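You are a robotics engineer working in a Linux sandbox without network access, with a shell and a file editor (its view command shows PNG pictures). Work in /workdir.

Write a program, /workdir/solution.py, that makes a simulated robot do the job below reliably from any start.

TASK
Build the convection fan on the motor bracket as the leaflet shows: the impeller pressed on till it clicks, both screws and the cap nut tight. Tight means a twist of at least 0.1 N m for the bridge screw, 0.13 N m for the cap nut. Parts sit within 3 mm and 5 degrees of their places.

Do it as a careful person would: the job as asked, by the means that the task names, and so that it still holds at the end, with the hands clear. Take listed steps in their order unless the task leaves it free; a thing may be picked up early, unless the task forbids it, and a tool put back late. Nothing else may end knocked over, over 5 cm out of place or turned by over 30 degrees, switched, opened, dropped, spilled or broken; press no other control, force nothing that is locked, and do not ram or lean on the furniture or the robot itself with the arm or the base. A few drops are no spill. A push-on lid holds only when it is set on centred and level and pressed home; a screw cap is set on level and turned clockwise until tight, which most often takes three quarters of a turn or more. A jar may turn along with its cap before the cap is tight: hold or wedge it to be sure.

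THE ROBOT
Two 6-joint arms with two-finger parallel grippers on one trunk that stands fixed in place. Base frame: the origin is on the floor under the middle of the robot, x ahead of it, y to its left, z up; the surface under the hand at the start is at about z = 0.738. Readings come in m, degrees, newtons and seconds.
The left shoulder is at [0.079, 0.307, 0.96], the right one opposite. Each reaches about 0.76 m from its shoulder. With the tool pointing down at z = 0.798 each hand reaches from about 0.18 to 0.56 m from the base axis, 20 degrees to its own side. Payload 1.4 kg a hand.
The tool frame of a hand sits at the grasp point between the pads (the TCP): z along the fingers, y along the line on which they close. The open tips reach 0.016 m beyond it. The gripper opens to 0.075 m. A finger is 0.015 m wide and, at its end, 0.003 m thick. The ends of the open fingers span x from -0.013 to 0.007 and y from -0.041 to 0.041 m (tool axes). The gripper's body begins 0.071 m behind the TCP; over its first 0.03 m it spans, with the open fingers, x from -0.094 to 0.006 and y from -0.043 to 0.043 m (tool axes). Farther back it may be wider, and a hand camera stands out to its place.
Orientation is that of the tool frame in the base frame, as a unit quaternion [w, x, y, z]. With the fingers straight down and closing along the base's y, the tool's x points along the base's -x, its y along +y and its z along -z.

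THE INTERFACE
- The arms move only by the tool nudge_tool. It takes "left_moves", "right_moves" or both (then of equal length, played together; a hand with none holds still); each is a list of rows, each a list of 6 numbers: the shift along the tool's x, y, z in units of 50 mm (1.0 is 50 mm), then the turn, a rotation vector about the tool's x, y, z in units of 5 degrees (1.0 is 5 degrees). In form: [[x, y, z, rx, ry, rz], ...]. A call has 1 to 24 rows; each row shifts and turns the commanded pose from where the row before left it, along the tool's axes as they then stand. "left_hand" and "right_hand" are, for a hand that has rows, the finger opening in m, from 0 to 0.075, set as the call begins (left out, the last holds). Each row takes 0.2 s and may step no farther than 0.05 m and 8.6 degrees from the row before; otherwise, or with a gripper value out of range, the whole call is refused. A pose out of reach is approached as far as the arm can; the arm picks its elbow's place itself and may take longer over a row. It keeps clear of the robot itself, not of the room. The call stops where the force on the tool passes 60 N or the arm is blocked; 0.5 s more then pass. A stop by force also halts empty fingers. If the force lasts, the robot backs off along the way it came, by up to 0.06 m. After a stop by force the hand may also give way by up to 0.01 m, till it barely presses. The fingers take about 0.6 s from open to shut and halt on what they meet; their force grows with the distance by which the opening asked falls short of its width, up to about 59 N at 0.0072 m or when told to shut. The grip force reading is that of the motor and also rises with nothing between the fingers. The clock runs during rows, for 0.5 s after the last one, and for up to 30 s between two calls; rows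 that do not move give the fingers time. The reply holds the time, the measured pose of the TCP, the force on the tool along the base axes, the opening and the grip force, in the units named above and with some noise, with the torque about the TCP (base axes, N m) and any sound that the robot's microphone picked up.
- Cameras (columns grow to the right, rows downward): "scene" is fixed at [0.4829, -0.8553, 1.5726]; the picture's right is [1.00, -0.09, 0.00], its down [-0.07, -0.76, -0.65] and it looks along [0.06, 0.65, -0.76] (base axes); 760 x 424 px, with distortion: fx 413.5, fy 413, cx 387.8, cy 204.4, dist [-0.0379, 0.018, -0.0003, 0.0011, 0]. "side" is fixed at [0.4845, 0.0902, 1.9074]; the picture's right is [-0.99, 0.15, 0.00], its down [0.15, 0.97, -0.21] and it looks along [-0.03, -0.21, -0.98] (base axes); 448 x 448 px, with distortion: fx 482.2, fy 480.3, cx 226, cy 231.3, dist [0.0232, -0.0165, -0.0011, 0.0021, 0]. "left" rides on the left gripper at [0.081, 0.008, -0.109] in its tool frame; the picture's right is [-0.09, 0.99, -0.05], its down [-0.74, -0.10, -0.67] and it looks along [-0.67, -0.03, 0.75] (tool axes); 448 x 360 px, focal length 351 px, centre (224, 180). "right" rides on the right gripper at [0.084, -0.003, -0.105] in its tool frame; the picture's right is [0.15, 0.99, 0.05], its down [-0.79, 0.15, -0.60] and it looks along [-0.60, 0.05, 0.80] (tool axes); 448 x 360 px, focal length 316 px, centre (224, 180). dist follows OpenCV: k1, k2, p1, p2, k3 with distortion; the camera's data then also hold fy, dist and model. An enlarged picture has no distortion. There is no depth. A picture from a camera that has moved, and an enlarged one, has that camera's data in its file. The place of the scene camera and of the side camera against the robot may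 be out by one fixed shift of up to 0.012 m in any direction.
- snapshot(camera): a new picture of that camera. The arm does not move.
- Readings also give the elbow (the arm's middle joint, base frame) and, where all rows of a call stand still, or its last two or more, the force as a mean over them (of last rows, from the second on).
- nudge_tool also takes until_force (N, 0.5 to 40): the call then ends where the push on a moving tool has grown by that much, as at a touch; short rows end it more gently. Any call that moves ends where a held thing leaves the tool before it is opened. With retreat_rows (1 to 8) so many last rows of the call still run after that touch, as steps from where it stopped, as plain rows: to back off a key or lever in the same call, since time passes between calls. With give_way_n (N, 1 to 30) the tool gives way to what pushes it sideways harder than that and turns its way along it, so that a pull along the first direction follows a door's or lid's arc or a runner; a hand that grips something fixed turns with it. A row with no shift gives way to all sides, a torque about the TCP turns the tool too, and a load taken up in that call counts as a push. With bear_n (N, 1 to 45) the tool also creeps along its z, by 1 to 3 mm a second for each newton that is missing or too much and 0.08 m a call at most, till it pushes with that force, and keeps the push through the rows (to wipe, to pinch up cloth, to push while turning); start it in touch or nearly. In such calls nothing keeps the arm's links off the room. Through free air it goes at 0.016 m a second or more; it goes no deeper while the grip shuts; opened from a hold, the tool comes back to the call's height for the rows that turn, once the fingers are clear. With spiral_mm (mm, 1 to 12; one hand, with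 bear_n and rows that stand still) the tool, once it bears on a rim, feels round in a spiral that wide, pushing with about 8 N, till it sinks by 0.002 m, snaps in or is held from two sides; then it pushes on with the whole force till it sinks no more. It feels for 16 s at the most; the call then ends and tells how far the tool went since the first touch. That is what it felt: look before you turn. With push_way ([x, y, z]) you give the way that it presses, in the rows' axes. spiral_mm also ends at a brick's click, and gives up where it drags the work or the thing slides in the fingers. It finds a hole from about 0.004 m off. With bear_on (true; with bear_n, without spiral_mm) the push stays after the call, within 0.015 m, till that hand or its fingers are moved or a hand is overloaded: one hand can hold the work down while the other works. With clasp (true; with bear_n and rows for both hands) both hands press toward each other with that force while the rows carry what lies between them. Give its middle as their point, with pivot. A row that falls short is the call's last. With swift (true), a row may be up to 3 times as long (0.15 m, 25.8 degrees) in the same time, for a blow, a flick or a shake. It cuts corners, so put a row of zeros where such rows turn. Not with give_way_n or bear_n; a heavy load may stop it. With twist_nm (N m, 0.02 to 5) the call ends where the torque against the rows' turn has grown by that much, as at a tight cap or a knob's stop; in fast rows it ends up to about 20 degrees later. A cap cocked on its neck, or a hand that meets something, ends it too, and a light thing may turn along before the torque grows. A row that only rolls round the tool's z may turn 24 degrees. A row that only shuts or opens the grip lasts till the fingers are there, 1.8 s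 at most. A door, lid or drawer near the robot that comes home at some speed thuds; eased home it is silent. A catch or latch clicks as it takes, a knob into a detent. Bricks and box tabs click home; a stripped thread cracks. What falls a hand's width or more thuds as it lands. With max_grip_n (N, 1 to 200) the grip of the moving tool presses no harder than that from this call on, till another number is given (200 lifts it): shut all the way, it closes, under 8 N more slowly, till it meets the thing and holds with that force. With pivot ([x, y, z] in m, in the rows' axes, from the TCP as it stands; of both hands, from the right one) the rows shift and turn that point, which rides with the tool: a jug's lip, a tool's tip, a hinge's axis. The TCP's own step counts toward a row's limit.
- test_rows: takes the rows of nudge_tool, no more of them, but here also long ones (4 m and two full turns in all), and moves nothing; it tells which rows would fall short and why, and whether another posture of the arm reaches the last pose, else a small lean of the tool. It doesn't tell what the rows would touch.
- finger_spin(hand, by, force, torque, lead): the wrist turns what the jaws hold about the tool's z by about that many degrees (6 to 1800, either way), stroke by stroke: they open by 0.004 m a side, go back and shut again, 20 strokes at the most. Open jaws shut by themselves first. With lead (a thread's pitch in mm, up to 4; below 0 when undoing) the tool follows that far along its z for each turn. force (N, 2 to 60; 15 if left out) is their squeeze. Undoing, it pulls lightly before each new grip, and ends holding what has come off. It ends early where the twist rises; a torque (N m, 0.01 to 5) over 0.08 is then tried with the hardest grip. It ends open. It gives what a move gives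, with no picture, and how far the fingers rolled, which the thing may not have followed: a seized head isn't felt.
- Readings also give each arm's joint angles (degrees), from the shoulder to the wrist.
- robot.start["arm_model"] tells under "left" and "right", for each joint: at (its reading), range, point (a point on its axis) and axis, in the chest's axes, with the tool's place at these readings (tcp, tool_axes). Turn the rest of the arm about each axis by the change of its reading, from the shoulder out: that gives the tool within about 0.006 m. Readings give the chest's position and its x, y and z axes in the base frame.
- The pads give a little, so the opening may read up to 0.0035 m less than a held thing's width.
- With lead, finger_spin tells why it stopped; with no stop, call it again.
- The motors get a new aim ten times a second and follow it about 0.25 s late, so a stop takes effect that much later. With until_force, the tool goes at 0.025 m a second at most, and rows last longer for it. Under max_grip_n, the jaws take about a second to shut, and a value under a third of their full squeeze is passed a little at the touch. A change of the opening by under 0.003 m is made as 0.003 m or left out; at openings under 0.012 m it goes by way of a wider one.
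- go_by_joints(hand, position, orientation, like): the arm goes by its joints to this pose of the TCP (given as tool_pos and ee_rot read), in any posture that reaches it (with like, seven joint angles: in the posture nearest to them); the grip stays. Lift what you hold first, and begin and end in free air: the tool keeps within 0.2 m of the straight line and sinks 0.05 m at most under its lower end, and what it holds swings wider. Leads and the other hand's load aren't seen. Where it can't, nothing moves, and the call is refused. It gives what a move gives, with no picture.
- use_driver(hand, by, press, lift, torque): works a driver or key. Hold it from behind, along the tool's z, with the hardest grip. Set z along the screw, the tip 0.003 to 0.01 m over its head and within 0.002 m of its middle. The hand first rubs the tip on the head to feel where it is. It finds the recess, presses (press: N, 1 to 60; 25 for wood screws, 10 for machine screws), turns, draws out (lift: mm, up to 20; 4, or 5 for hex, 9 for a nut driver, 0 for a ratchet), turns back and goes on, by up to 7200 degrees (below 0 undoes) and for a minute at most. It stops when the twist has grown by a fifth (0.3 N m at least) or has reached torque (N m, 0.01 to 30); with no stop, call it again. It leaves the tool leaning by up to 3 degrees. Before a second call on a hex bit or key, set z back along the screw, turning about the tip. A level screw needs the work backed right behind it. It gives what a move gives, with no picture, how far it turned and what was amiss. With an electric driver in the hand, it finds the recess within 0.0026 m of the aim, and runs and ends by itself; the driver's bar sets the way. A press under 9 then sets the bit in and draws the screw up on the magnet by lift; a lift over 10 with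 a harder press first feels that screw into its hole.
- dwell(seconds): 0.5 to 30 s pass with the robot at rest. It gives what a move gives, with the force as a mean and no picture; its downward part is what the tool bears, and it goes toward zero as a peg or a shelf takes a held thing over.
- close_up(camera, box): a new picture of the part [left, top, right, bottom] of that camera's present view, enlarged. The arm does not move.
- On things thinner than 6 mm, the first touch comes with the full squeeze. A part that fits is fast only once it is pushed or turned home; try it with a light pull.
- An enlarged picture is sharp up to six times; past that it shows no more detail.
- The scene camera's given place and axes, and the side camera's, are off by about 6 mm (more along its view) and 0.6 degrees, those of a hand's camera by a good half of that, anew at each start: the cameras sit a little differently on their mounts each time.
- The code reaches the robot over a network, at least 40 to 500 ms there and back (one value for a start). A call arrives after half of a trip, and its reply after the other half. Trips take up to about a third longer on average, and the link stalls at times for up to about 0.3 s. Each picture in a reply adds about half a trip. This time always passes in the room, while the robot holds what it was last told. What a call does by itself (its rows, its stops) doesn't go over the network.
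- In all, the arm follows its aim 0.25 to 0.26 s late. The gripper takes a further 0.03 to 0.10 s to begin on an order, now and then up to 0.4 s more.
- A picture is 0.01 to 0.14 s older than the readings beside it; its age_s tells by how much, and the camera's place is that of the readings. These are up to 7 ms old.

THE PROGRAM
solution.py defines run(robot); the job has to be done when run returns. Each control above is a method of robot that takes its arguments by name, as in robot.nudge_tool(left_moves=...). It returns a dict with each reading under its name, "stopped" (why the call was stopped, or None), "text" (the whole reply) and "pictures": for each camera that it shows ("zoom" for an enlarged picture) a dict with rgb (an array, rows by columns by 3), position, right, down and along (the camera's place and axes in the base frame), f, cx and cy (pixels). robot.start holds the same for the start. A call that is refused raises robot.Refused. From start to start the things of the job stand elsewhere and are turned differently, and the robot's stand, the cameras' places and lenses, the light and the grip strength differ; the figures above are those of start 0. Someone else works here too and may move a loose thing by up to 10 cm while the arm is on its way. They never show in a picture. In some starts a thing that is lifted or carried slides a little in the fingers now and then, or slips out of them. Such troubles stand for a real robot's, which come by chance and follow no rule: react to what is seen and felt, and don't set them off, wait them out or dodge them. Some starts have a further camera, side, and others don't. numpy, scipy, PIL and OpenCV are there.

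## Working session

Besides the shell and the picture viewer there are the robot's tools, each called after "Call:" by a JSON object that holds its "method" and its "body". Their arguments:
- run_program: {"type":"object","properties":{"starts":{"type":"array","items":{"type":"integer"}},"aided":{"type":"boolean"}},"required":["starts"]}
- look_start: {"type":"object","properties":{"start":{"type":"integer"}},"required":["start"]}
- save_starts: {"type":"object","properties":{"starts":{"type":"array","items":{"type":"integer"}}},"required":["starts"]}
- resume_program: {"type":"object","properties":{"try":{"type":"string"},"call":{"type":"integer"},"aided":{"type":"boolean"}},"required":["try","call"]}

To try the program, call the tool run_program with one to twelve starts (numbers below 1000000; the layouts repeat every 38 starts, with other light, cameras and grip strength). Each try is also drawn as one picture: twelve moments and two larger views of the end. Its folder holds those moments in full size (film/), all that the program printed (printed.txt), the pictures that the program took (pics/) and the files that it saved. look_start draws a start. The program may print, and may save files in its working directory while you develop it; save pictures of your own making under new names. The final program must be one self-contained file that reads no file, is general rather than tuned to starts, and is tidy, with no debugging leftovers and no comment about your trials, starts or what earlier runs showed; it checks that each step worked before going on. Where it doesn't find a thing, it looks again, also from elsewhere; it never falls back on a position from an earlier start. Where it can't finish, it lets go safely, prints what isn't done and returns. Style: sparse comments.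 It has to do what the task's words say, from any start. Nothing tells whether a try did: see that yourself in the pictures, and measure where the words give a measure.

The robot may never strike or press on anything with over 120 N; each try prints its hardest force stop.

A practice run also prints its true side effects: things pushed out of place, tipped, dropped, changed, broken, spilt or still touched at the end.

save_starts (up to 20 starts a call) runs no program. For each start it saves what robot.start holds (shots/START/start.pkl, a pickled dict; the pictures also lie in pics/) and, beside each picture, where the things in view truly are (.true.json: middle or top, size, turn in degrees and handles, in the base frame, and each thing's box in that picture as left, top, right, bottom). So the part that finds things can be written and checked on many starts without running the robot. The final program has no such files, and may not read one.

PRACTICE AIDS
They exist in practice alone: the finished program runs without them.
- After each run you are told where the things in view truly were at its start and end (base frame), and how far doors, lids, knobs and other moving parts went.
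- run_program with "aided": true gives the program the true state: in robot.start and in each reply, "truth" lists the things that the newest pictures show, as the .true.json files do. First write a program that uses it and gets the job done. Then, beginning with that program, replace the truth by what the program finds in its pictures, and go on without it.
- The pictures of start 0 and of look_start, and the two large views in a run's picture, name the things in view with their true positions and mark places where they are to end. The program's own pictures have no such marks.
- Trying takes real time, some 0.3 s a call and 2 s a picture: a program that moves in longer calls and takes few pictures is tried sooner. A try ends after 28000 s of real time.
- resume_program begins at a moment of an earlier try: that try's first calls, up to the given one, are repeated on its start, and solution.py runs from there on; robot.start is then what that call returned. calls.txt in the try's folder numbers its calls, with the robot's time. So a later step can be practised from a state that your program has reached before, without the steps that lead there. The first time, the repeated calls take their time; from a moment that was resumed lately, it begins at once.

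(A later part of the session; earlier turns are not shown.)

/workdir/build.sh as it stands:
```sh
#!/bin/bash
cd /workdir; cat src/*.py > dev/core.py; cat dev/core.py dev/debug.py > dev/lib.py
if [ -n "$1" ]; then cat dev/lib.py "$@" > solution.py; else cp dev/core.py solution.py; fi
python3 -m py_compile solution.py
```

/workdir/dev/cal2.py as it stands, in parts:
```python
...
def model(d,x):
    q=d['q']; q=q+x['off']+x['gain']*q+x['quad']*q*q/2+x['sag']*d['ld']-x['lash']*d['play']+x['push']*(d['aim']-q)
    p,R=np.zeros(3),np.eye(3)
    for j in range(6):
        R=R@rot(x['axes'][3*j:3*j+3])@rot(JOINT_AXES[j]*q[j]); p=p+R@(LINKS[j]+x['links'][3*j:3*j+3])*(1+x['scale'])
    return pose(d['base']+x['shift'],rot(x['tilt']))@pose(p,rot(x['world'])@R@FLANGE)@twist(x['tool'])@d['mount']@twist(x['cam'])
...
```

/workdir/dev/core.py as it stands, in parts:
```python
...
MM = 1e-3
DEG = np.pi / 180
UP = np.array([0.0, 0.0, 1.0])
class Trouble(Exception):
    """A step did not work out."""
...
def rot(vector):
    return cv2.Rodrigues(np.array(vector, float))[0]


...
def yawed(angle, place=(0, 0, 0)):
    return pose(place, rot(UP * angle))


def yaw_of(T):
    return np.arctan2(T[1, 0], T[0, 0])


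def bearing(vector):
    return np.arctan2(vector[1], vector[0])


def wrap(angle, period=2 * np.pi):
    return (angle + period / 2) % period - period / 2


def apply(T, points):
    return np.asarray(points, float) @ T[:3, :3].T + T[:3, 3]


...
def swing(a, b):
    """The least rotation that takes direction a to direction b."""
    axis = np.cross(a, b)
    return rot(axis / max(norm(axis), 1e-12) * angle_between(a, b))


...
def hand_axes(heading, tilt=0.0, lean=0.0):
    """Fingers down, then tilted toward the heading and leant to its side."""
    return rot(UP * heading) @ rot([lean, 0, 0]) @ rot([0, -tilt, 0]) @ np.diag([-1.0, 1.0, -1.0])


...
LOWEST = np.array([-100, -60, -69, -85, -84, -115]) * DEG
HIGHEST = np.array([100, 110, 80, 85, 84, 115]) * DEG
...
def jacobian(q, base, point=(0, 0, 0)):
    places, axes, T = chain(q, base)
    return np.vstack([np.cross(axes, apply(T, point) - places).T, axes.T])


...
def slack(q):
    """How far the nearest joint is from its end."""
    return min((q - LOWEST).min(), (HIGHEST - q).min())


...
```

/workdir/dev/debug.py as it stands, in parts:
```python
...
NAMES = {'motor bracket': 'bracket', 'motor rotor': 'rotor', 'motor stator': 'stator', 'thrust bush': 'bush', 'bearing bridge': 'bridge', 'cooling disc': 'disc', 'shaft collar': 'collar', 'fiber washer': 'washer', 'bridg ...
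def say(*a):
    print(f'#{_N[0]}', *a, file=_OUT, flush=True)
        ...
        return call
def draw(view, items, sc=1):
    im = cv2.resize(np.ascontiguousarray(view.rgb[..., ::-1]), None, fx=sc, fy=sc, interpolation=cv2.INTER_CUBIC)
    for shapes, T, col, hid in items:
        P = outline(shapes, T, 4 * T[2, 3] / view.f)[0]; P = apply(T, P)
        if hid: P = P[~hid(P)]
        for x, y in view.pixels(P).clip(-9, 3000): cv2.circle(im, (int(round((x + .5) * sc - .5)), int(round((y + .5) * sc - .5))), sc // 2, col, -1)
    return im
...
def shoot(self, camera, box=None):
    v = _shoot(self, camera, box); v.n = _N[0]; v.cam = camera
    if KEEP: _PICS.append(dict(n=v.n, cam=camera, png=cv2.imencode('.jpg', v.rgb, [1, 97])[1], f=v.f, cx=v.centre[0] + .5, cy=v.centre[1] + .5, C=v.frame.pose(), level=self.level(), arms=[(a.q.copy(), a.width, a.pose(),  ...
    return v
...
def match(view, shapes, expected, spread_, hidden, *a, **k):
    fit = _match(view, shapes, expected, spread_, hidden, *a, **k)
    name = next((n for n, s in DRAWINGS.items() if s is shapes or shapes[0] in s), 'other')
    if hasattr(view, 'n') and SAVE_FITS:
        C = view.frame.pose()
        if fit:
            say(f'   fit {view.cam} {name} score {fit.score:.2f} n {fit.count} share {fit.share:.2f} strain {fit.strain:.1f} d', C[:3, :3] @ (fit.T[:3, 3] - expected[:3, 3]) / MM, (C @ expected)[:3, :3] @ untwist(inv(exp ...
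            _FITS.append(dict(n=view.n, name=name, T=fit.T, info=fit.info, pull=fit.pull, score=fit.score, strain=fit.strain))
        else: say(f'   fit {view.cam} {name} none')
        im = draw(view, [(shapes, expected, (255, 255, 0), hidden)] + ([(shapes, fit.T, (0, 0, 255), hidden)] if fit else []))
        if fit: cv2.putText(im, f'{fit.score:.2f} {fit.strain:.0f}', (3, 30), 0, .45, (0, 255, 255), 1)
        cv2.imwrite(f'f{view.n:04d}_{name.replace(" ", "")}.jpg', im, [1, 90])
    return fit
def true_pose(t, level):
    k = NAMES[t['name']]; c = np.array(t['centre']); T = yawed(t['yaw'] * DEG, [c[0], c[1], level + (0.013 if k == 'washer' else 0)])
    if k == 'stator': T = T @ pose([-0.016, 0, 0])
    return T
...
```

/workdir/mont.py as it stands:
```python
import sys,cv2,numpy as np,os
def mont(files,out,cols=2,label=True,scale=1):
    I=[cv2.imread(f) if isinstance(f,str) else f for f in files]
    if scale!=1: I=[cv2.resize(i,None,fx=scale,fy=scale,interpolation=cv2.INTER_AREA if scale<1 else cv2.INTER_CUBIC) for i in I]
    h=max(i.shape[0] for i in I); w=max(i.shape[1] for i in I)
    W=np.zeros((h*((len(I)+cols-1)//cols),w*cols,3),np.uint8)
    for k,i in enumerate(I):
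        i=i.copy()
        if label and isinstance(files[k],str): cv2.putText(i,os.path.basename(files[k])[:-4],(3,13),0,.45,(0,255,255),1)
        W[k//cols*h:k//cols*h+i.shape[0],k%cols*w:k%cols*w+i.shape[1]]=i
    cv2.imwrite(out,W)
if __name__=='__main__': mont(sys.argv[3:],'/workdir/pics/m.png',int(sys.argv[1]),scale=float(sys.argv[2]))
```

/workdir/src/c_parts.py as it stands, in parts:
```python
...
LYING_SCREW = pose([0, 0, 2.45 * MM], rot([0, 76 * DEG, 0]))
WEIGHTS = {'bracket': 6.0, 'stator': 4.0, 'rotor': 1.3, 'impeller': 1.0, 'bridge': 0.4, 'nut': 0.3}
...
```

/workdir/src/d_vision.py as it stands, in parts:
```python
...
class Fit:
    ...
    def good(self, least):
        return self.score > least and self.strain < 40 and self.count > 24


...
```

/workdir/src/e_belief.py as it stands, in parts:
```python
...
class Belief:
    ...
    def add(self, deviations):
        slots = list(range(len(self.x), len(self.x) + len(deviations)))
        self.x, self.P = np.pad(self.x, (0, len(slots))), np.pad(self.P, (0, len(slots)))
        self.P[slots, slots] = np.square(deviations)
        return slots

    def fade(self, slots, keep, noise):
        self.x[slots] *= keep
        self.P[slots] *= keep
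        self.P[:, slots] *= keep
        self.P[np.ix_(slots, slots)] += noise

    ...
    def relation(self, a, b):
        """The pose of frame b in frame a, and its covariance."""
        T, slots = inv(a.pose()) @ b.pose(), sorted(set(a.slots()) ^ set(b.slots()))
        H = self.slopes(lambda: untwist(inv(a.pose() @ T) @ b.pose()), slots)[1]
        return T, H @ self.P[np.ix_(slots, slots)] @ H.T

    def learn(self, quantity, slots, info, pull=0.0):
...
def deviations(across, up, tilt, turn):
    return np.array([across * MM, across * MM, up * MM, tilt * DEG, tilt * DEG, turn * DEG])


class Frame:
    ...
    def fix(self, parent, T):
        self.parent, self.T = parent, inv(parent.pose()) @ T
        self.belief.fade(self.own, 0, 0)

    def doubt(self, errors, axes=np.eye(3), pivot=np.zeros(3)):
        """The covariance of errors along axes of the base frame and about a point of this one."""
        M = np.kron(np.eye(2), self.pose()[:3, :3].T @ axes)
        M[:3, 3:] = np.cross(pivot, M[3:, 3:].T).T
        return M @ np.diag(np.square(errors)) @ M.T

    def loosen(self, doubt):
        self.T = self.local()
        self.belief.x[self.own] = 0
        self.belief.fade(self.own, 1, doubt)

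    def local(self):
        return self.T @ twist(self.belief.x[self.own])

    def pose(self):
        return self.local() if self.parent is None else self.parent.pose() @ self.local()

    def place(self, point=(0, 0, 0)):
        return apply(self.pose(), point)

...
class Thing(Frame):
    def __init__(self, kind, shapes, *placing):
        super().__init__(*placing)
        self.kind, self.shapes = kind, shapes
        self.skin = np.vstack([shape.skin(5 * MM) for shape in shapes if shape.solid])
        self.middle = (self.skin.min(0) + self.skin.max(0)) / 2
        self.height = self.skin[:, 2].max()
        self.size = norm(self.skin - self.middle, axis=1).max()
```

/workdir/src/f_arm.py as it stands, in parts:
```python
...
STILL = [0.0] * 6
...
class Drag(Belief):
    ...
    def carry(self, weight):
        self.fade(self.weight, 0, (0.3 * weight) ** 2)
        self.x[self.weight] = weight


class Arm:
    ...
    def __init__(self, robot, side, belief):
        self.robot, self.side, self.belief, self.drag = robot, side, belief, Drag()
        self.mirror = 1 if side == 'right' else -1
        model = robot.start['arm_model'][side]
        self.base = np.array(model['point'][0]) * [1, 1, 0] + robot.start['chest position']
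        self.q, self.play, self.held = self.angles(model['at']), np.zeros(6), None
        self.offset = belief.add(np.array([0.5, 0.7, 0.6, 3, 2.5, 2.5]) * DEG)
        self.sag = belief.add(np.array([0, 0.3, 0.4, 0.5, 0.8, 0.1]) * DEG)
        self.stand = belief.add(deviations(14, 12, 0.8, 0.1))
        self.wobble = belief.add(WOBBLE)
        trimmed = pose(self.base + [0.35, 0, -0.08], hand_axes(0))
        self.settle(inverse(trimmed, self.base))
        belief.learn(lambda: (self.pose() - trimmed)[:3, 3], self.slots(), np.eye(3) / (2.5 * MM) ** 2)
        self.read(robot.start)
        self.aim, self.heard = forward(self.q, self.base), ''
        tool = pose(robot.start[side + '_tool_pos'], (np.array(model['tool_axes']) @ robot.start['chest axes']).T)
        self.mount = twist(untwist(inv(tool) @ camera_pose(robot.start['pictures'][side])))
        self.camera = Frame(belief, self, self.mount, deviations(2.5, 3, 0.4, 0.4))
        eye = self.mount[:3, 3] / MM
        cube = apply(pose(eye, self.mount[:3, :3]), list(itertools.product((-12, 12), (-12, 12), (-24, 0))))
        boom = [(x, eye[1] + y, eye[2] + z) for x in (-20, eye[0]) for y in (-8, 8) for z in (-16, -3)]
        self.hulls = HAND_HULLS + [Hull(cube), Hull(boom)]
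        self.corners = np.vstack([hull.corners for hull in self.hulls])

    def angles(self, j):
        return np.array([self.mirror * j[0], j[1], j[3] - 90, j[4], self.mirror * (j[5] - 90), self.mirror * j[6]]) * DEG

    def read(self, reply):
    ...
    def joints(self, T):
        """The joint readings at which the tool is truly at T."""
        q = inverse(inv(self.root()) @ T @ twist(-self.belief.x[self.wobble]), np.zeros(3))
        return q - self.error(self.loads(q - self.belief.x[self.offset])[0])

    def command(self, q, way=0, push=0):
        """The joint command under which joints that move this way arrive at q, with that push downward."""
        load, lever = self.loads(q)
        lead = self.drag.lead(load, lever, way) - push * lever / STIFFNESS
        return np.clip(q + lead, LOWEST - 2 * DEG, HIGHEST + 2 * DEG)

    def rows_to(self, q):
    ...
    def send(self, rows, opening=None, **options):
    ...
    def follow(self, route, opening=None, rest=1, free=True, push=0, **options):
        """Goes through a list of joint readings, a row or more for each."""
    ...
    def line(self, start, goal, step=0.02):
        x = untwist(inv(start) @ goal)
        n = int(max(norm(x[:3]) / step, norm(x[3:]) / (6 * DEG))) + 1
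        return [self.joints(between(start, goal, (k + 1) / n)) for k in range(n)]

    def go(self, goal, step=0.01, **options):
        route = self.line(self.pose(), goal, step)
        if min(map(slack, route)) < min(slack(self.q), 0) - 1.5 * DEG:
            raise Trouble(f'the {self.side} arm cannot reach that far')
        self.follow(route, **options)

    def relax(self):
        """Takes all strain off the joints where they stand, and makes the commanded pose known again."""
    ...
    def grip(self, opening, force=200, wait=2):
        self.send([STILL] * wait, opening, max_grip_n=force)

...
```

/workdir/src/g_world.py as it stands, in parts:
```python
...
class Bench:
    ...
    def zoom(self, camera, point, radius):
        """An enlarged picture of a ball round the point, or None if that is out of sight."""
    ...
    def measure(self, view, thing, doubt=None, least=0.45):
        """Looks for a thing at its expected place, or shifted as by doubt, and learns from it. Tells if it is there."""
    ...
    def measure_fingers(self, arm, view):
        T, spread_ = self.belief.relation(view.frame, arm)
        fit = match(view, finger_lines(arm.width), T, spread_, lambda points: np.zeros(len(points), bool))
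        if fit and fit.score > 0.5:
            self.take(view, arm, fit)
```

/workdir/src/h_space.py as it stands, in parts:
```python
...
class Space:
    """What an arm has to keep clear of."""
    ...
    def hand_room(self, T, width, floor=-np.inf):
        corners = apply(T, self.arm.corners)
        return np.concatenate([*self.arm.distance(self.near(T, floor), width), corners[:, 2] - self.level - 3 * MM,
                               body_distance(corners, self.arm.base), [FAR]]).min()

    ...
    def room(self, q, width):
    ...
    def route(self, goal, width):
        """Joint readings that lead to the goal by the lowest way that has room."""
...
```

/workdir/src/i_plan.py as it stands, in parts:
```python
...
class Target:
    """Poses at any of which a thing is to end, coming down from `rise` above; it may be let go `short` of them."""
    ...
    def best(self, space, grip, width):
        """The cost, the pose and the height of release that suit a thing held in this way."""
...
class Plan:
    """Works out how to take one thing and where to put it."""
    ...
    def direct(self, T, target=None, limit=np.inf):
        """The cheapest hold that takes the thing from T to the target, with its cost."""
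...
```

```bash
cd /workdir && cat > src/j_skills.py <<'E'
# ---------------------------------------------------------------- handling

class Lost(Trouble):
    """A thing is not where it was thought to be."""

    def __init__(self, thing):
        super().__init__(f'the {thing.kind} is not where it should be')
        self.thing = thing


class Seat:
    """Where a part belongs on the bracket, and the rim of the other part at which it is threaded on."""

    def __init__(self, kind, x, z, guide, rim, top):
        self.kind, self.guide, self.part = kind, guide, None
        self.place, self.rim, self.top = np.array([x, 0, z]) * MM, np.array([x, 0, rim]) * MM, top * MM


def leaflet():
    on_shaft = ('rotor', 118.7, 126.7)
    return [*(Seat('long spacer', x, 7, 'bracket', 58, 58) for x in (-26, 26)),
            Seat('rotor', 0, 8, 'bracket', 18, 50), Seat('stator', 0, 23, 'bracket', 58, 126.7),
            *(Seat('short spacer', x, 43, 'bracket', 58, 58) for x in (-26, 26)),
            Seat('bush', 0, 43, *on_shaft), Seat('bridge', 0, 55, *on_shaft),
            *(Seat('screw', x, 57.5, 'bridge', 9, 64) for x in (-26, 26)),
            Seat('disc', 0, 73, *on_shaft), Seat('collar', 0, 85, *on_shaft), Seat('impeller', 0, 97, *on_shaft),
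            Seat('washer', 0, 112, *on_shaft), Seat('nut', 0, 124, *on_shaft)]


class Hands(Bench):
    """Takes things, carries them and puts them in place."""

    def __init__(self, robot):
        super().__init__(robot)
        self.parked, self.mounted = set(), {}

    def travel(self, arm, T, opening=None):
        for other in self.arms:
            if other is not arm:
                self.park(other)
        self.parked.discard(arm)
        self.move(arm, T, opening)

    def move(self, arm, T, opening=None):
        goal = np.clip(arm.joints(T), LOWEST + DEG, HIGHEST - DEG)
        arm.follow(Space(self, arm).route(goal, max(arm.width, opening or 0)), opening)

    def park(self, arm):
        if arm not in self.parked:
            self.move(arm, pose(arm.base + [0.2, -0.22 * arm.mirror, 0.02], hand_axes(-0.8 * arm.mirror, 10 * DEG)))
            self.parked.add(arm)

    def look(self, arm, thing, doubt=None):
        """Measures a thing, and its neighbours, with the arm's camera."""
        view = self.zoom(arm.side, thing.place(thing.middle), thing.size + (0.008 if doubt is None else 0.022))
        found = self.measure(view, thing, doubt)
        if found:
            self.measure_others(view, thing.place(), thing.size + 0.02, thing)
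        return found

    def measure_others(self, view, point, radius, *done):
        near = [thing for thing in self.things
                if thing not in done and norm(apply(thing.pose(), thing.skin) - point, axis=1).min() < radius]
        for thing in sorted(near, key=lambda thing: -thing.size):
            self.measure(view, thing, least=0.5)

    def pick(self, hold):
        arm, thing = hold.arm, hold.thing

        def aim(distance):
            return pose(hold.back * distance) @ thing.pose() @ hold.grip
        space, before = Space(self, arm), thing.place()
        wide = min(hold.width + 0.026, 0.075)
        distance = max((0.045, 0.065, 0.09, 0.12), key=lambda d: (
            slack(arm.joints(aim(d))) > 0, min(space.hand_room(aim(d), wide), 0.012)))
        self.travel(arm, aim(distance), wide)
        if not self.look(arm, thing, thing.doubt(deviations(6, 0, 0, 6), pivot=thing.middle)):
            raise Lost(thing)
        if norm(thing.place() - before) > 6 * MM:
            raise Trouble(f'the {thing.kind} has moved')
        if space.hand_room(aim(distance), hold.opening) > 6 * MM:
            distance = min(distance, thing.height + 6 * MM)
        arm.relax()
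        arm.go(aim(distance), opening=hold.opening)
        if not self.look(arm, thing):
            raise Lost(thing)
        arm.follow(arm.line(aim(distance), aim(0), 4 * MM))
        for _ in range(2):
            if norm((arm.pose() - aim(0))[:3] @ [*PAD, 1]) > 1.2 * MM:
                arm.go(aim(0), free=False)
        say('pick miss', (arm.pose() - aim(0))[:3] @ [*PAD, 1] / MM)
        arm.send(arm.rows_to(arm.command(arm.q)) + [STILL] * 4, 0, max_grip_n=200)
        say('width', arm.width / MM, arm.reply[arm.side + '_grasp_force'])
        if not -4 * MM < arm.width - hold.width < 3 * MM:
            arm.grip(hold.opening)
            arm.go(aim(0.04))
            raise Trouble(f'the grip on the {thing.kind} missed')
        self.attach(hold)
        arm.drag.carry(thing.weight)
        top = pose(UP * 0.03) @ arm.pose()
        arm.follow([np.clip(q, LOWEST, HIGHEST) for q in arm.line(arm.pose(), top, 5 * MM)])

    def attach(self, hold):
        """The jaws have centred and squared the thing."""
        arm, thing = hold.arm, hold.thing
        T = inv(arm.pose()) @ thing.pose()
        spot, across = apply(T, hold.spot), np.array([0, 1.0, 0])
        width = T[:3, 1] * np.sign(T[1, 1]) if thing.kind in ('stator', 'bridge') else across - T[:3, 2] * T[1, 2]
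        thing.fix(arm, arm.pose() @ pose(spot * [1, 0, 1], swing(width, across)) @ pose(-spot) @ T)
        thing.loosen(thing.doubt(np.array([1 * MM, 0.4 * MM, 0.8 * MM, 0.5 * DEG, DEG, 0.5 * DEG]), arm.pose()[:3, :3], hold.spot))
        arm.held, arm.hold = thing, hold

    def check_held(self, arm, view):
        thing, errors = arm.held, np.array([3 * MM, 0.2 * MM, 3 * MM, 0.3 * DEG, 6 * DEG, 0.3 * DEG])
        slip = thing.doubt(errors, arm.pose()[:3, :3], arm.hold.spot)
        thing.loosen(slip / 2500)
        if arm.width < arm.hold.width - 4 * MM or not self.measure(view, thing, slip, 0.4):
            raise Lost(thing)

    def release(self, arm, parent, errors, rise):
        thing = arm.held
        thing.weight = max(arm.drag.x[arm.drag.weight][0], 0)
        arm.drag.carry(0)
        arm.send(arm.rows_to(arm.command(arm.q, push=1)) + [STILL])
        thing.fix(parent, thing.pose())
        thing.loosen(thing.doubt(errors))
        arm.held = None
        arm.send(arm.rows_to(arm.command(arm.q)) + [STILL] * 2, arm.hold.width + RELEASE)
        arm.follow([np.clip(q, LOWEST, HIGHEST) for q in arm.line(arm.pose(), pose(UP * rise) @ arm.pose(), 8 * MM)])

    def inspect(self, arm, rim, cameras=()):
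        """Measures the held part and what stands round the rim that it is to meet."""
        thing = arm.held
        middle = thing.place(thing.middle * [1, 1, min(1, 0.02 / thing.middle[2])])
        centre, radius = (middle + rim) / 2, norm(middle - rim) / 2 + min(thing.size, 0.06) + 4 * MM
        for camera in (arm.side, *cameras):
            view = self.zoom(camera, centre, radius)
            if camera == arm.side:
                self.check_held(arm, view)
            else:
                self.measure(view, thing, least=0.55)
            self.measure_others(view, rim, radius + 0.03, thing)

    def align(self, arm, rim, yaw, tolerance):
        """Trims the wrist till the shoulder alone would bring the held part to the rim. Gives that turn per metre."""
        thing, trimmed = arm.held, [1, 3, 4, 5]
        for _ in range(10):
            J = jacobian(arm.q, arm.base, thing.local()[:3, 3])
            miss = np.append(rim - thing.place(), 0 if yaw is None else wrap(yaw - yaw_of(thing.pose())))
            rates = np.vstack([J[:3], np.eye(6)[5] if yaw is None else J[5]])[:, trimmed]
            step = np.zeros(6)
            step[trimmed] = solve(rates, miss)
            landing = J[:2] - np.outer(J[:2, 1], J[2] / J[2, 1])
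            effect = abs(step) * (norm(landing, axis=0) + (yaw is not None) * 0.026 * abs(J[5]))
            say('  align', effect[3:] / MM, step[3:] / DEG)
            if effect.max() < tolerance:
                break
            arm.follow([arm.q + step * (effect >= tolerance)])
        return np.eye(6)[1] / -J[2, 1]

    def wiggle(self, arm, push, size, turn=0.0):
        rows = []
        for k in range(16):
            way = np.array([0, 0, 0, np.cos(k * 1.1), np.sin(k * 1.1), np.sin(k * 0.8) * (turn > 0)])
            swing_ = np.array([0, 0, 0, size / 0.24, size / 0.17, turn]) * (k + 1) / 16
            rows += arm.rows_to(arm.command(arm.q + way * swing_, way, push))
        arm.send(rows + arm.rows_to(arm.command(arm.q, 0, push)))

    def mount(self, arm, seat, goal, short):
        thing, bracket, guide = arm.held, self.mounted['bracket'], self.mounted[seat.guide]
        goal = inv(bracket.pose()) @ goal

        def over(point, height):
            return pose(point + UP * height, (bracket.pose() @ goal)[:3, :3]) @ inv(thing.local())

        def rim():
            return guide.place(seat.rim)

        def depth():
            return (rim() - thing.place())[2]
        clear = bracket.place()[2] + seat.top + 0.015 - rim()[2]
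        self.travel(arm, over(rim(), clear))
        self.inspect(arm, rim())
        arm.relax()
        keyed = thing.kind in ('stator', 'bridge')
        for attempt in range(8):
            arm.follow(arm.line(over(rim(), -depth()), over(rim(), 4 * MM), 4 * MM))
            if attempt % 2 == 0:
                self.inspect(arm, rim(), self.fixed if attempt == 2 else ())
            offset = rot(UP * 2.4 * attempt)[0] * 0.45 * MM * np.sqrt(attempt)
            down = self.align(arm, rim() + offset, yaw_of(bracket.pose() @ goal) if keyed else None, 0.3 * MM)
            way = 4.5 * MM - depth()
            arm.follow([arm.q + down * way * share for share in (0.25, 0.5, 0.75, 1)], free=False)
            say('peck', thing.kind, attempt, (thing.place() - rim()) / MM, arm.reply[arm.side + '_contact_force'])
            if depth() < 2.2 * MM:
                self.wiggle(arm, 5, 4 * MM)
                say('wiggled', (thing.place() - rim()) / MM)
            if depth() > 2.2 * MM:
                break
        else:
            raise Trouble(f'the {thing.kind} does not go on')
        home = bracket.place(seat.place)
        for _ in range(6):
            height = (thing.place() - home)[2]
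            if height < short + 0.8 * MM:
                break
            aim = max(height - 0.025, short - (0 if short else 2 * MM))
            arm.follow(arm.line(over(home, height), over(home, aim), 4 * MM), free=False)
            say('slide', (thing.place() - home) / MM, arm.reply[arm.side + '_contact_force'])
            if (thing.place() - home)[2] > max(aim + 2 * MM, short + 0.8 * MM):
                self.wiggle(arm, 8, 3 * MM, 3 * DEG * keyed)
                say('wiggled', (thing.place() - home) / MM)
        self.release(arm, bracket, np.zeros(6), bracket.place()[2] + seat.top + 0.015 - thing.place()[2])
        thing.fix(bracket, bracket.pose() @ goal)
        thing.loosen(thing.doubt(deviations(0.2, 2, 1.5, 0.5) if thing.kind == 'rotor' else deviations(0.5, 2, 0.5, 0.7)))
        self.mounted[thing.kind], seat.part = thing, thing
        self.measure_others(self.zoom(arm.side, bracket.place(UP * 0.05), 0.08), bracket.place(), 0.08)
        say('seated', self.look(arm, thing), thing.local()[:3, 3] / MM, thing.local()[:2, 2] / DEG)


E
python3 - <<'E'
s=open('/workdir/src/e_belief.py').read()
s=s.replace("self.kind, self.shapes = kind, shapes","self.kind, self.shapes, self.weight = kind, shapes, WEIGHTS.get(kind, 0)")
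open('/workdir/src/e_belief.py','w').write(s)
s=open('/workdir/src/f_arm.py').read()
s=s.replace("self.q, self.play, self.held = self.angles(model['at']), np.zeros(6), None","self.q, self.play, self.held, self.hold = self.angles(model['at']), np.zeros(6), None, None")
open('/workdir/src/f_arm.py','w').write(s)
s=open('/workdir/dev/debug.py').read()
s=s.replace("0.013 if k","0.012 if k").replace("    return T\ndef run","    if k == 'screw': T = T @ yawed(np.pi / 2) @ pose([-.0078, 0, 0]) @ LYING_SCREW\n    return T\ndef run")
s=s.replace("        im = draw(view, [(shapes, expected, (255, 255, 0), hidden)] + ([(shapes, fit.T, (0, 0, 255), hidden)] if fit else []))\n        if fit: cv2.putText(im, f'{fit.score:.2f} {fit.strain:.0f}', (3, 30), 0, .45, (0, 255, 255), 1)\n        cv2.imwrite(f'f{view.n:04d}_{name.replace(\" \", \"\")}.jpg', im, [1, 90])",
"        view.im = draw(view, [(shapes, fit.T, (0, 0, 255) if fit.good(.45) else (255, 0, 255), hidden)] if fit else [(shapes, expected, (255, 255, 0), hidden)], im=getattr(view, 'im', None)); view.k = getattr(view, 'k', 0) + 1\n        if fit: cv2.putText(view.im, f'{name} {fit.score:.2f} {fit.strain:.0f}', (3, 15 + 13 * view.k), 0, .4, (0, 255, 255), 1)\n        cv2.imwrite(f'f{view.n:04d}.jpg', view.im, [1, 90])")
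s=s.replace("def draw(view, items, sc=1):\n    im = ","def draw(view, items, sc=1, im=None):\n    if im is None: im = ")
s+='''
def from_truth(B, robot):
    TR = [t for t in robot.start['truth'] if t['name'] in NAMES]
    level = np.mean([t['centre'][2] - t['size'][2] / 2 for t in TR if NAMES[t['name']] not in ('washer', 'screw')])
    B.top.T = pose(UP * level); B.belief.fade(B.top.own, .1, 0)
    for t in TR: B.add(NAMES[t['name']], true_pose(t, level), deviations(1.5, 0, 0, 1 if NAMES[t['name']] != 'screw' else 3))
    edge = min(t['centre'][0] for t in TR) - .03
    B.inland = lambda p: p[:, 0] - edge
    B.mounted['bracket'] = next(t for t in B.things if t.kind == 'bracket')
def calibrate(B):
    for A in B.arms: A.relax()
    for A in B.arms:
        br = min((t for t in B.things if t.kind in ('bracket', 'stator')), key=lambda t: norm(t.place() - A.base) + .1 * (t.kind == 'stator'))
        P = br.place() + UP * .01; far = max(0, norm((P - A.base)[:2]) - .42) * 150
        for w, (h, yaw, tilt) in zip((.075, .04, .075), [(.18, 0, 10), (.13, -30, 30), (.16, 60, 10)]):
            for extra in range(0, 40, 5):
                Rr = hand_axes(bearing(P - A.base), (tilt + extra) * DEG) @ rot(UP * yaw * DEG); T = pose(P - Rr @ np.array([-.5 * (h - .05), 0, h]), Rr)
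                if slack(A.joints(T)) > 0 and Space(B, A).room(A.joints(T), w) > .02:
                    B.travel(A, T, w); v = B.shoot(A.side); B.measure_fingers(A, v); B.measure(v, br); break
'''
open('/workdir/dev/debug.py','w').write(s)
E
cat > dev/e10.py <<'E'
def main(robot):
    B=Hands(robot); from_truth(B,robot); calibrate(B); br=B.mounted['bracket']
    for seat in leaflet()[:8]:
        turns={'stator':TURNS[:1],'bridge':TURNS[::12]}.get(seat.kind,TURNS)
        target=lambda:Target([br.pose()@yawed(a,seat.place) for a in turns],seat.top+.015-seat.place[2],lambda t:(t/(25*DEG))**2,.012)
        t0=_time.process_time(); tg=target()
        cost,hold=min((Plan(B,t).direct(t.pose(),tg) for t in B.things if t.kind==seat.kind and t.parent is B.top),key=lambda p:p[0])
        say('PLAN',seat.kind,cost,hold and (hold.arm.side,hold.tilt/DEG,hold.opening,hold.cost),_time.process_time()-t0)
        B.pick(hold); A=hold.arm
        c,T,short=target().best(Space(B,A),inv(A.held.local()),hold.width); say('goal',c,short)
        B.mount(A,seat,T,short)
E
./build.sh dev/e10.py
```

```text
(no output)
```

Call:
{"method": "run_program", "body": {"starts": [1], "aided": true}}

```text
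start 1: the program ran to its end; ended at 178 s after 90 calls; force stops 0; side effects: the hand isn't clear of cf rotor; picture: runs/019_start1/film.png
truly, at the start (base frame, m): motor bracket middle [0.436, -0.187, 0.764], turned 14.0 degrees; long spacer middle [0.51, 0.034, 0.743], turned -102.0 degrees; short spacer middle [0.263, -0.265, 0.741], turned -142.0 degrees; long spacer middle [0.564, -0.216, 0.743], turned -2.0 degrees; short spacer middle [0.306, -0.421, 0.741], turned -109.0 degrees; motor rotor middle [0.404, 0.12, 0.795], turned -72.0 degrees; motor stator middle [0.459, -0.027, 0.75], turned -132.0 degrees; thrust bush middle [0.566, 0.203, 0.74], turned -174.0 degrees; bearing bridge middle [0.311, -0.133, 0.74], turned 23.0 degrees; cooling disc middle [0.528, -0.287, 0.741], turned 175.0 degrees; shaft collar middle [0.317, -0.359, 0.741], turned -96.0 degrees; fiber washer middle [0.272, -0.324, 0.751], turned -87.0 degrees; bridge screw middle [0.415, 0.183, 0.739], turned 18.0 degrees; bridge screw middle [0.36, 0.164, 0.739], turned 124.0 degrees; fan impeller middle [0.465, -0.417, 0.744], turned -4.0 degrees; cap nut middle [0.665, 0.22, 0.744], turned 19.0 degrees
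truly, at the end (base frame, m): motor bracket middle [0.437, -0.187, 0.764], turned 14.0 degrees; long spacer middle [0.462, -0.181, 0.75], turned -121.0 degrees; short spacer middle [0.263, -0.265, 0.741], turned -142.0 degrees; long spacer middle [0.411, -0.193, 0.75], turned -3.0 degrees; short spacer middle [0.306, -0.421, 0.741], turned -109.0 degrees; motor rotor middle [0.404, 0.12, 0.795], turned -72.0 degrees; motor stator middle [0.459, -0.027, 0.75], turned -132.0 degrees; thrust bush middle [0.566, 0.203, 0.74], turned -174.0 degrees; bearing bridge middle [0.311, -0.133, 0.74], turned 23.0 degrees; cooling disc middle [0.528, -0.287, 0.741], turned 175.0 degrees; shaft collar middle [0.317, -0.359, 0.741], turned -96.0 degrees; fiber washer middle [0.272, -0.324, 0.751], turned -87.0 degrees; bridge screw middle [0.415, 0.183, 0.739], turned 18.0 degrees; bridge screw middle [0.36, 0.164, 0.739], turned 124.0 degrees; fan impeller middle [0.465, -0.417, 0.744], turned -4.0 degrees; cap nut middle [0.665, 0.22, 0.744], turned 19.0 degrees
EXC st):
  File "solution.py", line 1429, in run
    try: main(Spy(robot))
         ~~~~^^^^^^^^^^^^
  File "solution.py", line 1462, in main
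    B.pick(hold); A=hold.arm
    ~~~~~~^^^^^^
  File "solution.py", line 1236, in pick
    raise Lost(thing)
<run_path>.Lost: the rotor is not where it should be
```

```bash
cd /workdir && grep -v "  fit" $(ls -d runs/* | tail -1)/log.txt | cut -c1-220 | head -120
```

```text
#18 PLAN long spacer 0.12008784911697953 ('right', np.float64(8.0), np.float64(0.034), np.float64(0.017381091622566396)) 0.436255058
#26 pick miss [-1.24 -1.16 -0.83]
#27 width 14.399999999999999 55.1
#28 goal 0.09494122941949133 0.0
#33   align [2.56 0.86 0.  ] [-0.54  0.26  0.  ]
#34   align [1.07 0.14 0.  ] [-0.23  0.04  0.  ]
#35   align [0.83 0.12 0.  ] [-0.18  0.04  0.  ]
#36   align [0.85 0.25 0.  ] [-0.18  0.08  0.  ]
#37   align [1.93 0.5  0.  ] [0.41 0.15 0.  ]
#38   align [1.57 0.   0.  ] [ 0.33 -0.    0.  ]
#39   align [1.51 0.24 0.  ] [0.32 0.07 0.  ]
#40   align [0.25 0.15 0.  ] [0.05 0.05 0.  ]
#41 peck long spacer 0 [-0.89 -0.49 -4.54] [0.6, 0.6, 0.6]
#42 slide [-0.1   0.26 21.96] [0.4, -0.1, 1.1]
#43 slide [-0.26 -0.47 -0.47] [-0.2, 0.5, 2.3]
#48 seated True [-26.4   -0.32   6.42] [-0.15 -0.09]
#48 PLAN long spacer 1.066136454619146 ('right', np.float64(24.0), np.float64(0.034), np.float64(0.1435422216886049)) 0.34936408399999985
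#56 pick miss [-1.75 -2.34 -0.96]
#57 width 15.1 55.3
#58 goal 0.9075167925294616 0.0
#63   align [2.18 0.32 0.  ] [-0.53 -0.1   0.  ]
#64   align [0.47 0.17 0.  ] [-0.12  0.05  0.  ]
#65   align [0.21 0.38 0.  ] [-0.05 -0.12  0.  ]
#66   align [0.36 0.12 0.  ] [-0.09  0.04  0.  ]
#67   align [0.21 0.15 0.  ] [-0.05 -0.05  0.  ]
#68 peck long spacer 0 [-0.73 -0.57 -2.47] [-0.9, 0.1, 1.0]
#69 slide [ 1.66 -0.14 43.23] [-4.8, -1.3, 16.2]
#70 wiggled [ 1.33 -0.65 43.6 ]
#71 slide [ 1.8  -0.34 43.07] [-5.1, -2.1, 19.2]
#72 wiggled [ 1.27 -0.89 43.32]
#73 slide [ 2.02 -0.03 42.8 ] [-5.9, -1.4, 19.4]
#74 wiggled [ 0.95 -0.12 42.99]
#75 slide [ 1.48  0.58 42.34] [-5.4, -1.1, 18.3]
#76 wiggled [ 1.   -0.33 42.73]
#77 slide [ 1.83 -0.45 42.62] [-4.7, -1.6, 17.1]
#78 wiggled [ 0.96 -0.13 42.92]
#79 slide [ 1.58  0.65 42.68] [-5.5, -2.5, 19.5]
#80 wiggled [ 1.01  0.16 43.05]
#85 seated True [26.51 -0.41  7.14] [-0.05 -0.12]
#85 PLAN rotor 0.4737275888617322 ('right', np.float64(16.0), np.float64(0.026000000000000002), np.float64(0.06360014950973049)) 0.6893545349999997
#90 Traceback (most recent call last):
  File "solution.py", line 1429, in run
    try: main(Spy(robot))
         ~~~~^^^^^^^^^^^^
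  File "solution.py", line 1462, in main
    B.pick(hold); A=hold.arm
    ~~~~~~^^^^^^
  File "solution.py", line 1236, in pick
    raise Lost(thing)
<run_path>.Lost: the rotor is not where it should be

#90 real 165.4020426273346 cpu 4.503376885
```

```bash
cd /workdir && R=$(ls -d runs/* | tail -1); grep "  fit" $R/log.txt | cut -c1-150 | tail -45; ls $R/f0*; python3 mont.py 4 1 $(ls $R/f0* | tail -14)
```

```text
#6    fit left other score 0.97 n 150 share 1.00 strain 1.5 d [-0.09  0.97 -1.25] [-0.19 -0.17  0.23]
#6    fit left bracket score 0.80 n 265 share 1.00 strain 3.1 d [ -0.53 -16.59   3.94] [-1.51 -0.99 -0.52]
#8    fit left other score 0.85 n 150 share 1.00 strain 1.5 d [-0.    0.05  0.03] [-0.06 -0.09 -0.1 ]
#8    fit left bracket score 0.78 n 301 share 0.94 strain 4.0 d [-0.78 -1.    2.04] [-0.38  0.19  0.04]
#10    fit left other score 0.96 n 150 share 1.00 strain 1.0 d [-0.01 -0.01 -0.02] [-0.01 -0.02  0.06]
#10    fit left bracket score 0.69 n 275 share 0.99 strain 8.5 d [2.74 0.78 1.05] [ 0.16 -0.41 -0.02]
#14    fit right other score 0.81 n 162 share 0.99 strain 3.1 d [1.71 2.12 1.35] [-0.05 -0.51 -0.22]
#14    fit right bracket score 0.79 n 259 share 1.00 strain 1.5 d [-4.21 -2.34 -4.27] [-1.23  1.79  1.57]
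#16    fit right other score 0.83 n 164 share 1.00 strain 0.9 d [-0.12 -0.03  0.02] [-0.01  0.01 -0.13]
#16    fit right bracket score 0.83 n 304 share 0.94 strain 2.4 d [-0.01 -0.67  1.25] [-0.11 -0.22 -0.25]
#18    fit right other score 0.89 n 162 share 0.99 strain 2.7 d [-0.02  0.01 -0.03] [0.07 0.11 0.06]
#18    fit right bracket score 0.89 n 302 share 1.00 strain 10.8 d [ 1.29  3.07 -0.8 ] [ 0.57 -0.26  0.05]
#20    fit right long spacer score 0.96 n 148 share 1.00 strain 1.1 d [-1.9   0.35 -0.16] [-0.07  0.15 -0.05]
#23    fit right long spacer score 0.94 n 180 share 1.00 strain 1.2 d [-0.02  0.29  0.08] [-0.1   0.04 -0.03]
#30    fit right long spacer score 0.85 n 107 share 0.63 strain 0.3 d [-0.29 -0.09  0.3 ] [-0.12  0.26 -0.  ]
#30    fit right bracket score 0.83 n 246 share 0.46 strain 3.6 d [-0.77  0.48 -0.77] [-0.13  0.21 -0.07]
#33    fit right long spacer score 0.86 n 111 share 0.62 strain 0.1 d [-0.04 -0.02  0.04] [0. 0. 0.]
#33    fit right bracket score 0.86 n 106 share 0.17 strain 8.4 d [ 0.57 -0.13  0.56] [-0.01 -0.04 -0.01]
#47    fit right bracket score 0.86 n 263 share 0.76 strain 1.0 d [ 0.11  0.48 -0.01] [-0.01 -0.03 -0.06]
#47    fit right long spacer score 0.86 n 38 share 0.60 strain 0.8 d [-0.01 -0.31 -1.07] [-0.11 -0.12  0.  ]
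#48    fit right long spacer score 0.91 n 114 share 0.65 strain 3.6 d [-0.4  -0.16  0.6 ] [0.24 0.02 0.  ]
#48    fit right bracket score 0.90 n 99 share 0.13 strain 2.1 d [-0.1  -0.05  0.06] [-0.01  0.07  0.03]
#50    fit right long spacer score 0.94 n 149 share 0.94 strain 1.6 d [-0.8   1.58  1.37] [ 0.28  0.05 -0.02]
#50    fit right stator score 0.76 n 108 share 0.13 strain 1.0 d [-1.06  0.13  0.1 ] [ 0.03  0.   -0.58]
#53    fit right long spacer score 0.95 n 156 share 0.87 strain 10.9 d [-0.25  0.81  0.64] [ 0.04  0.04 -0.06]
#53    fit right stator score 0.66 n 73 share 0.09 strain 1.5 d [-0.04  0.07 -0.01] [-0.01 -0.02 -0.03]
#60    fit right long spacer score 0.95 n 117 share 0.65 strain 0.4 d [-0.41 -0.09 -0.07] [ 0.22  0.12 -0.  ]
#60    fit right bracket score 0.77 n 120 share 0.20 strain 3.5 d [-0.59  0.61 -0.07] [-0.02  0.25  0.13]
#63    fit right long spacer score 0.93 n 118 share 0.66 strain 0.1 d [-0.04 -0.01  0.03] [ 0.03 -0.01  0.  ]
#63    fit right bracket score 0.82 n 30 share 0.04 strain 13.2 d [0.19 0.63 0.5 ] [ 0.09 -0.06 -0.04]
#84    fit right bracket score 0.89 n 215 share 0.61 strain 4.7 d [ 0.88 -0.69  0.07] [-0.09 -0.06 -0.06]
#84    fit right long spacer score 0.89 n 37 share 0.66 strain 2.5 d [ 0.78 -0.23 -0.15] [ 0.05  0.   -0.02]
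#84    fit right long spacer none
#85    fit right long spacer score 0.92 n 131 share 0.73 strain 2.5 d [-0.01  0.01  0.19] [ 0.08 -0.07 -0.  ]
#85    fit right bracket score 0.64 n 122 share 0.16 strain 1.3 d [ 0.13  0.05 -0.1 ] [-0.01 -0.04 -0.01]
#87    fit right rotor score 0.76 n 184 share 1.00 strain 1.2 d [-0.42 -0.31  0.74] [0.2  0.   0.06]
#87    fit right rotor score 0.76 n 184 share 1.00 strain 1.1 d [-0.43 -0.34  0.78] [ 0.21 -0.01 -0.07]
#87    fit right screw score 0.38 n 52 share 1.00 strain 2.6 d [ 0.83 -1.98 -0.07] [-0.03  0.01  3.04]
#87    fit right screw score 0.47 n 47 share 1.00 strain 2.8 d [-0.63  0.71  0.05] [ 0.02 -0.01  5.02]
#90    fit right rotor score 0.26 n 222 share 1.00 strain 23.6 d [-0.59  0.3  -0.07] [ 0.06  0.02 -0.03]
runs/019_start1/f0006.jpg
runs/019_start1/f0008.jpg
runs/019_start1/f0010.jpg
runs/019_start1/f0014.jpg
runs/019_start1/f0016.jpg
runs/019_start1/f0018.jpg
runs/019_start1/f0020.jpg
runs/019_start1/f0023.jpg
runs/019_start1/f0030.jpg
runs/019_start1/f0033.jpg
runs/019_start1/f0047.jpg
runs/019_start1/f0048.jpg
runs/019_start1/f0050.jpg
runs/019_start1/f0053.jpg
runs/019_start1/f0060.jpg
runs/019_start1/f0063.jpg
runs/019_start1/f0084.jpg
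runs/019_start1/f0085.jpg
runs/019_start1/f0087.jpg
runs/019_start1/f0090.jpg
```

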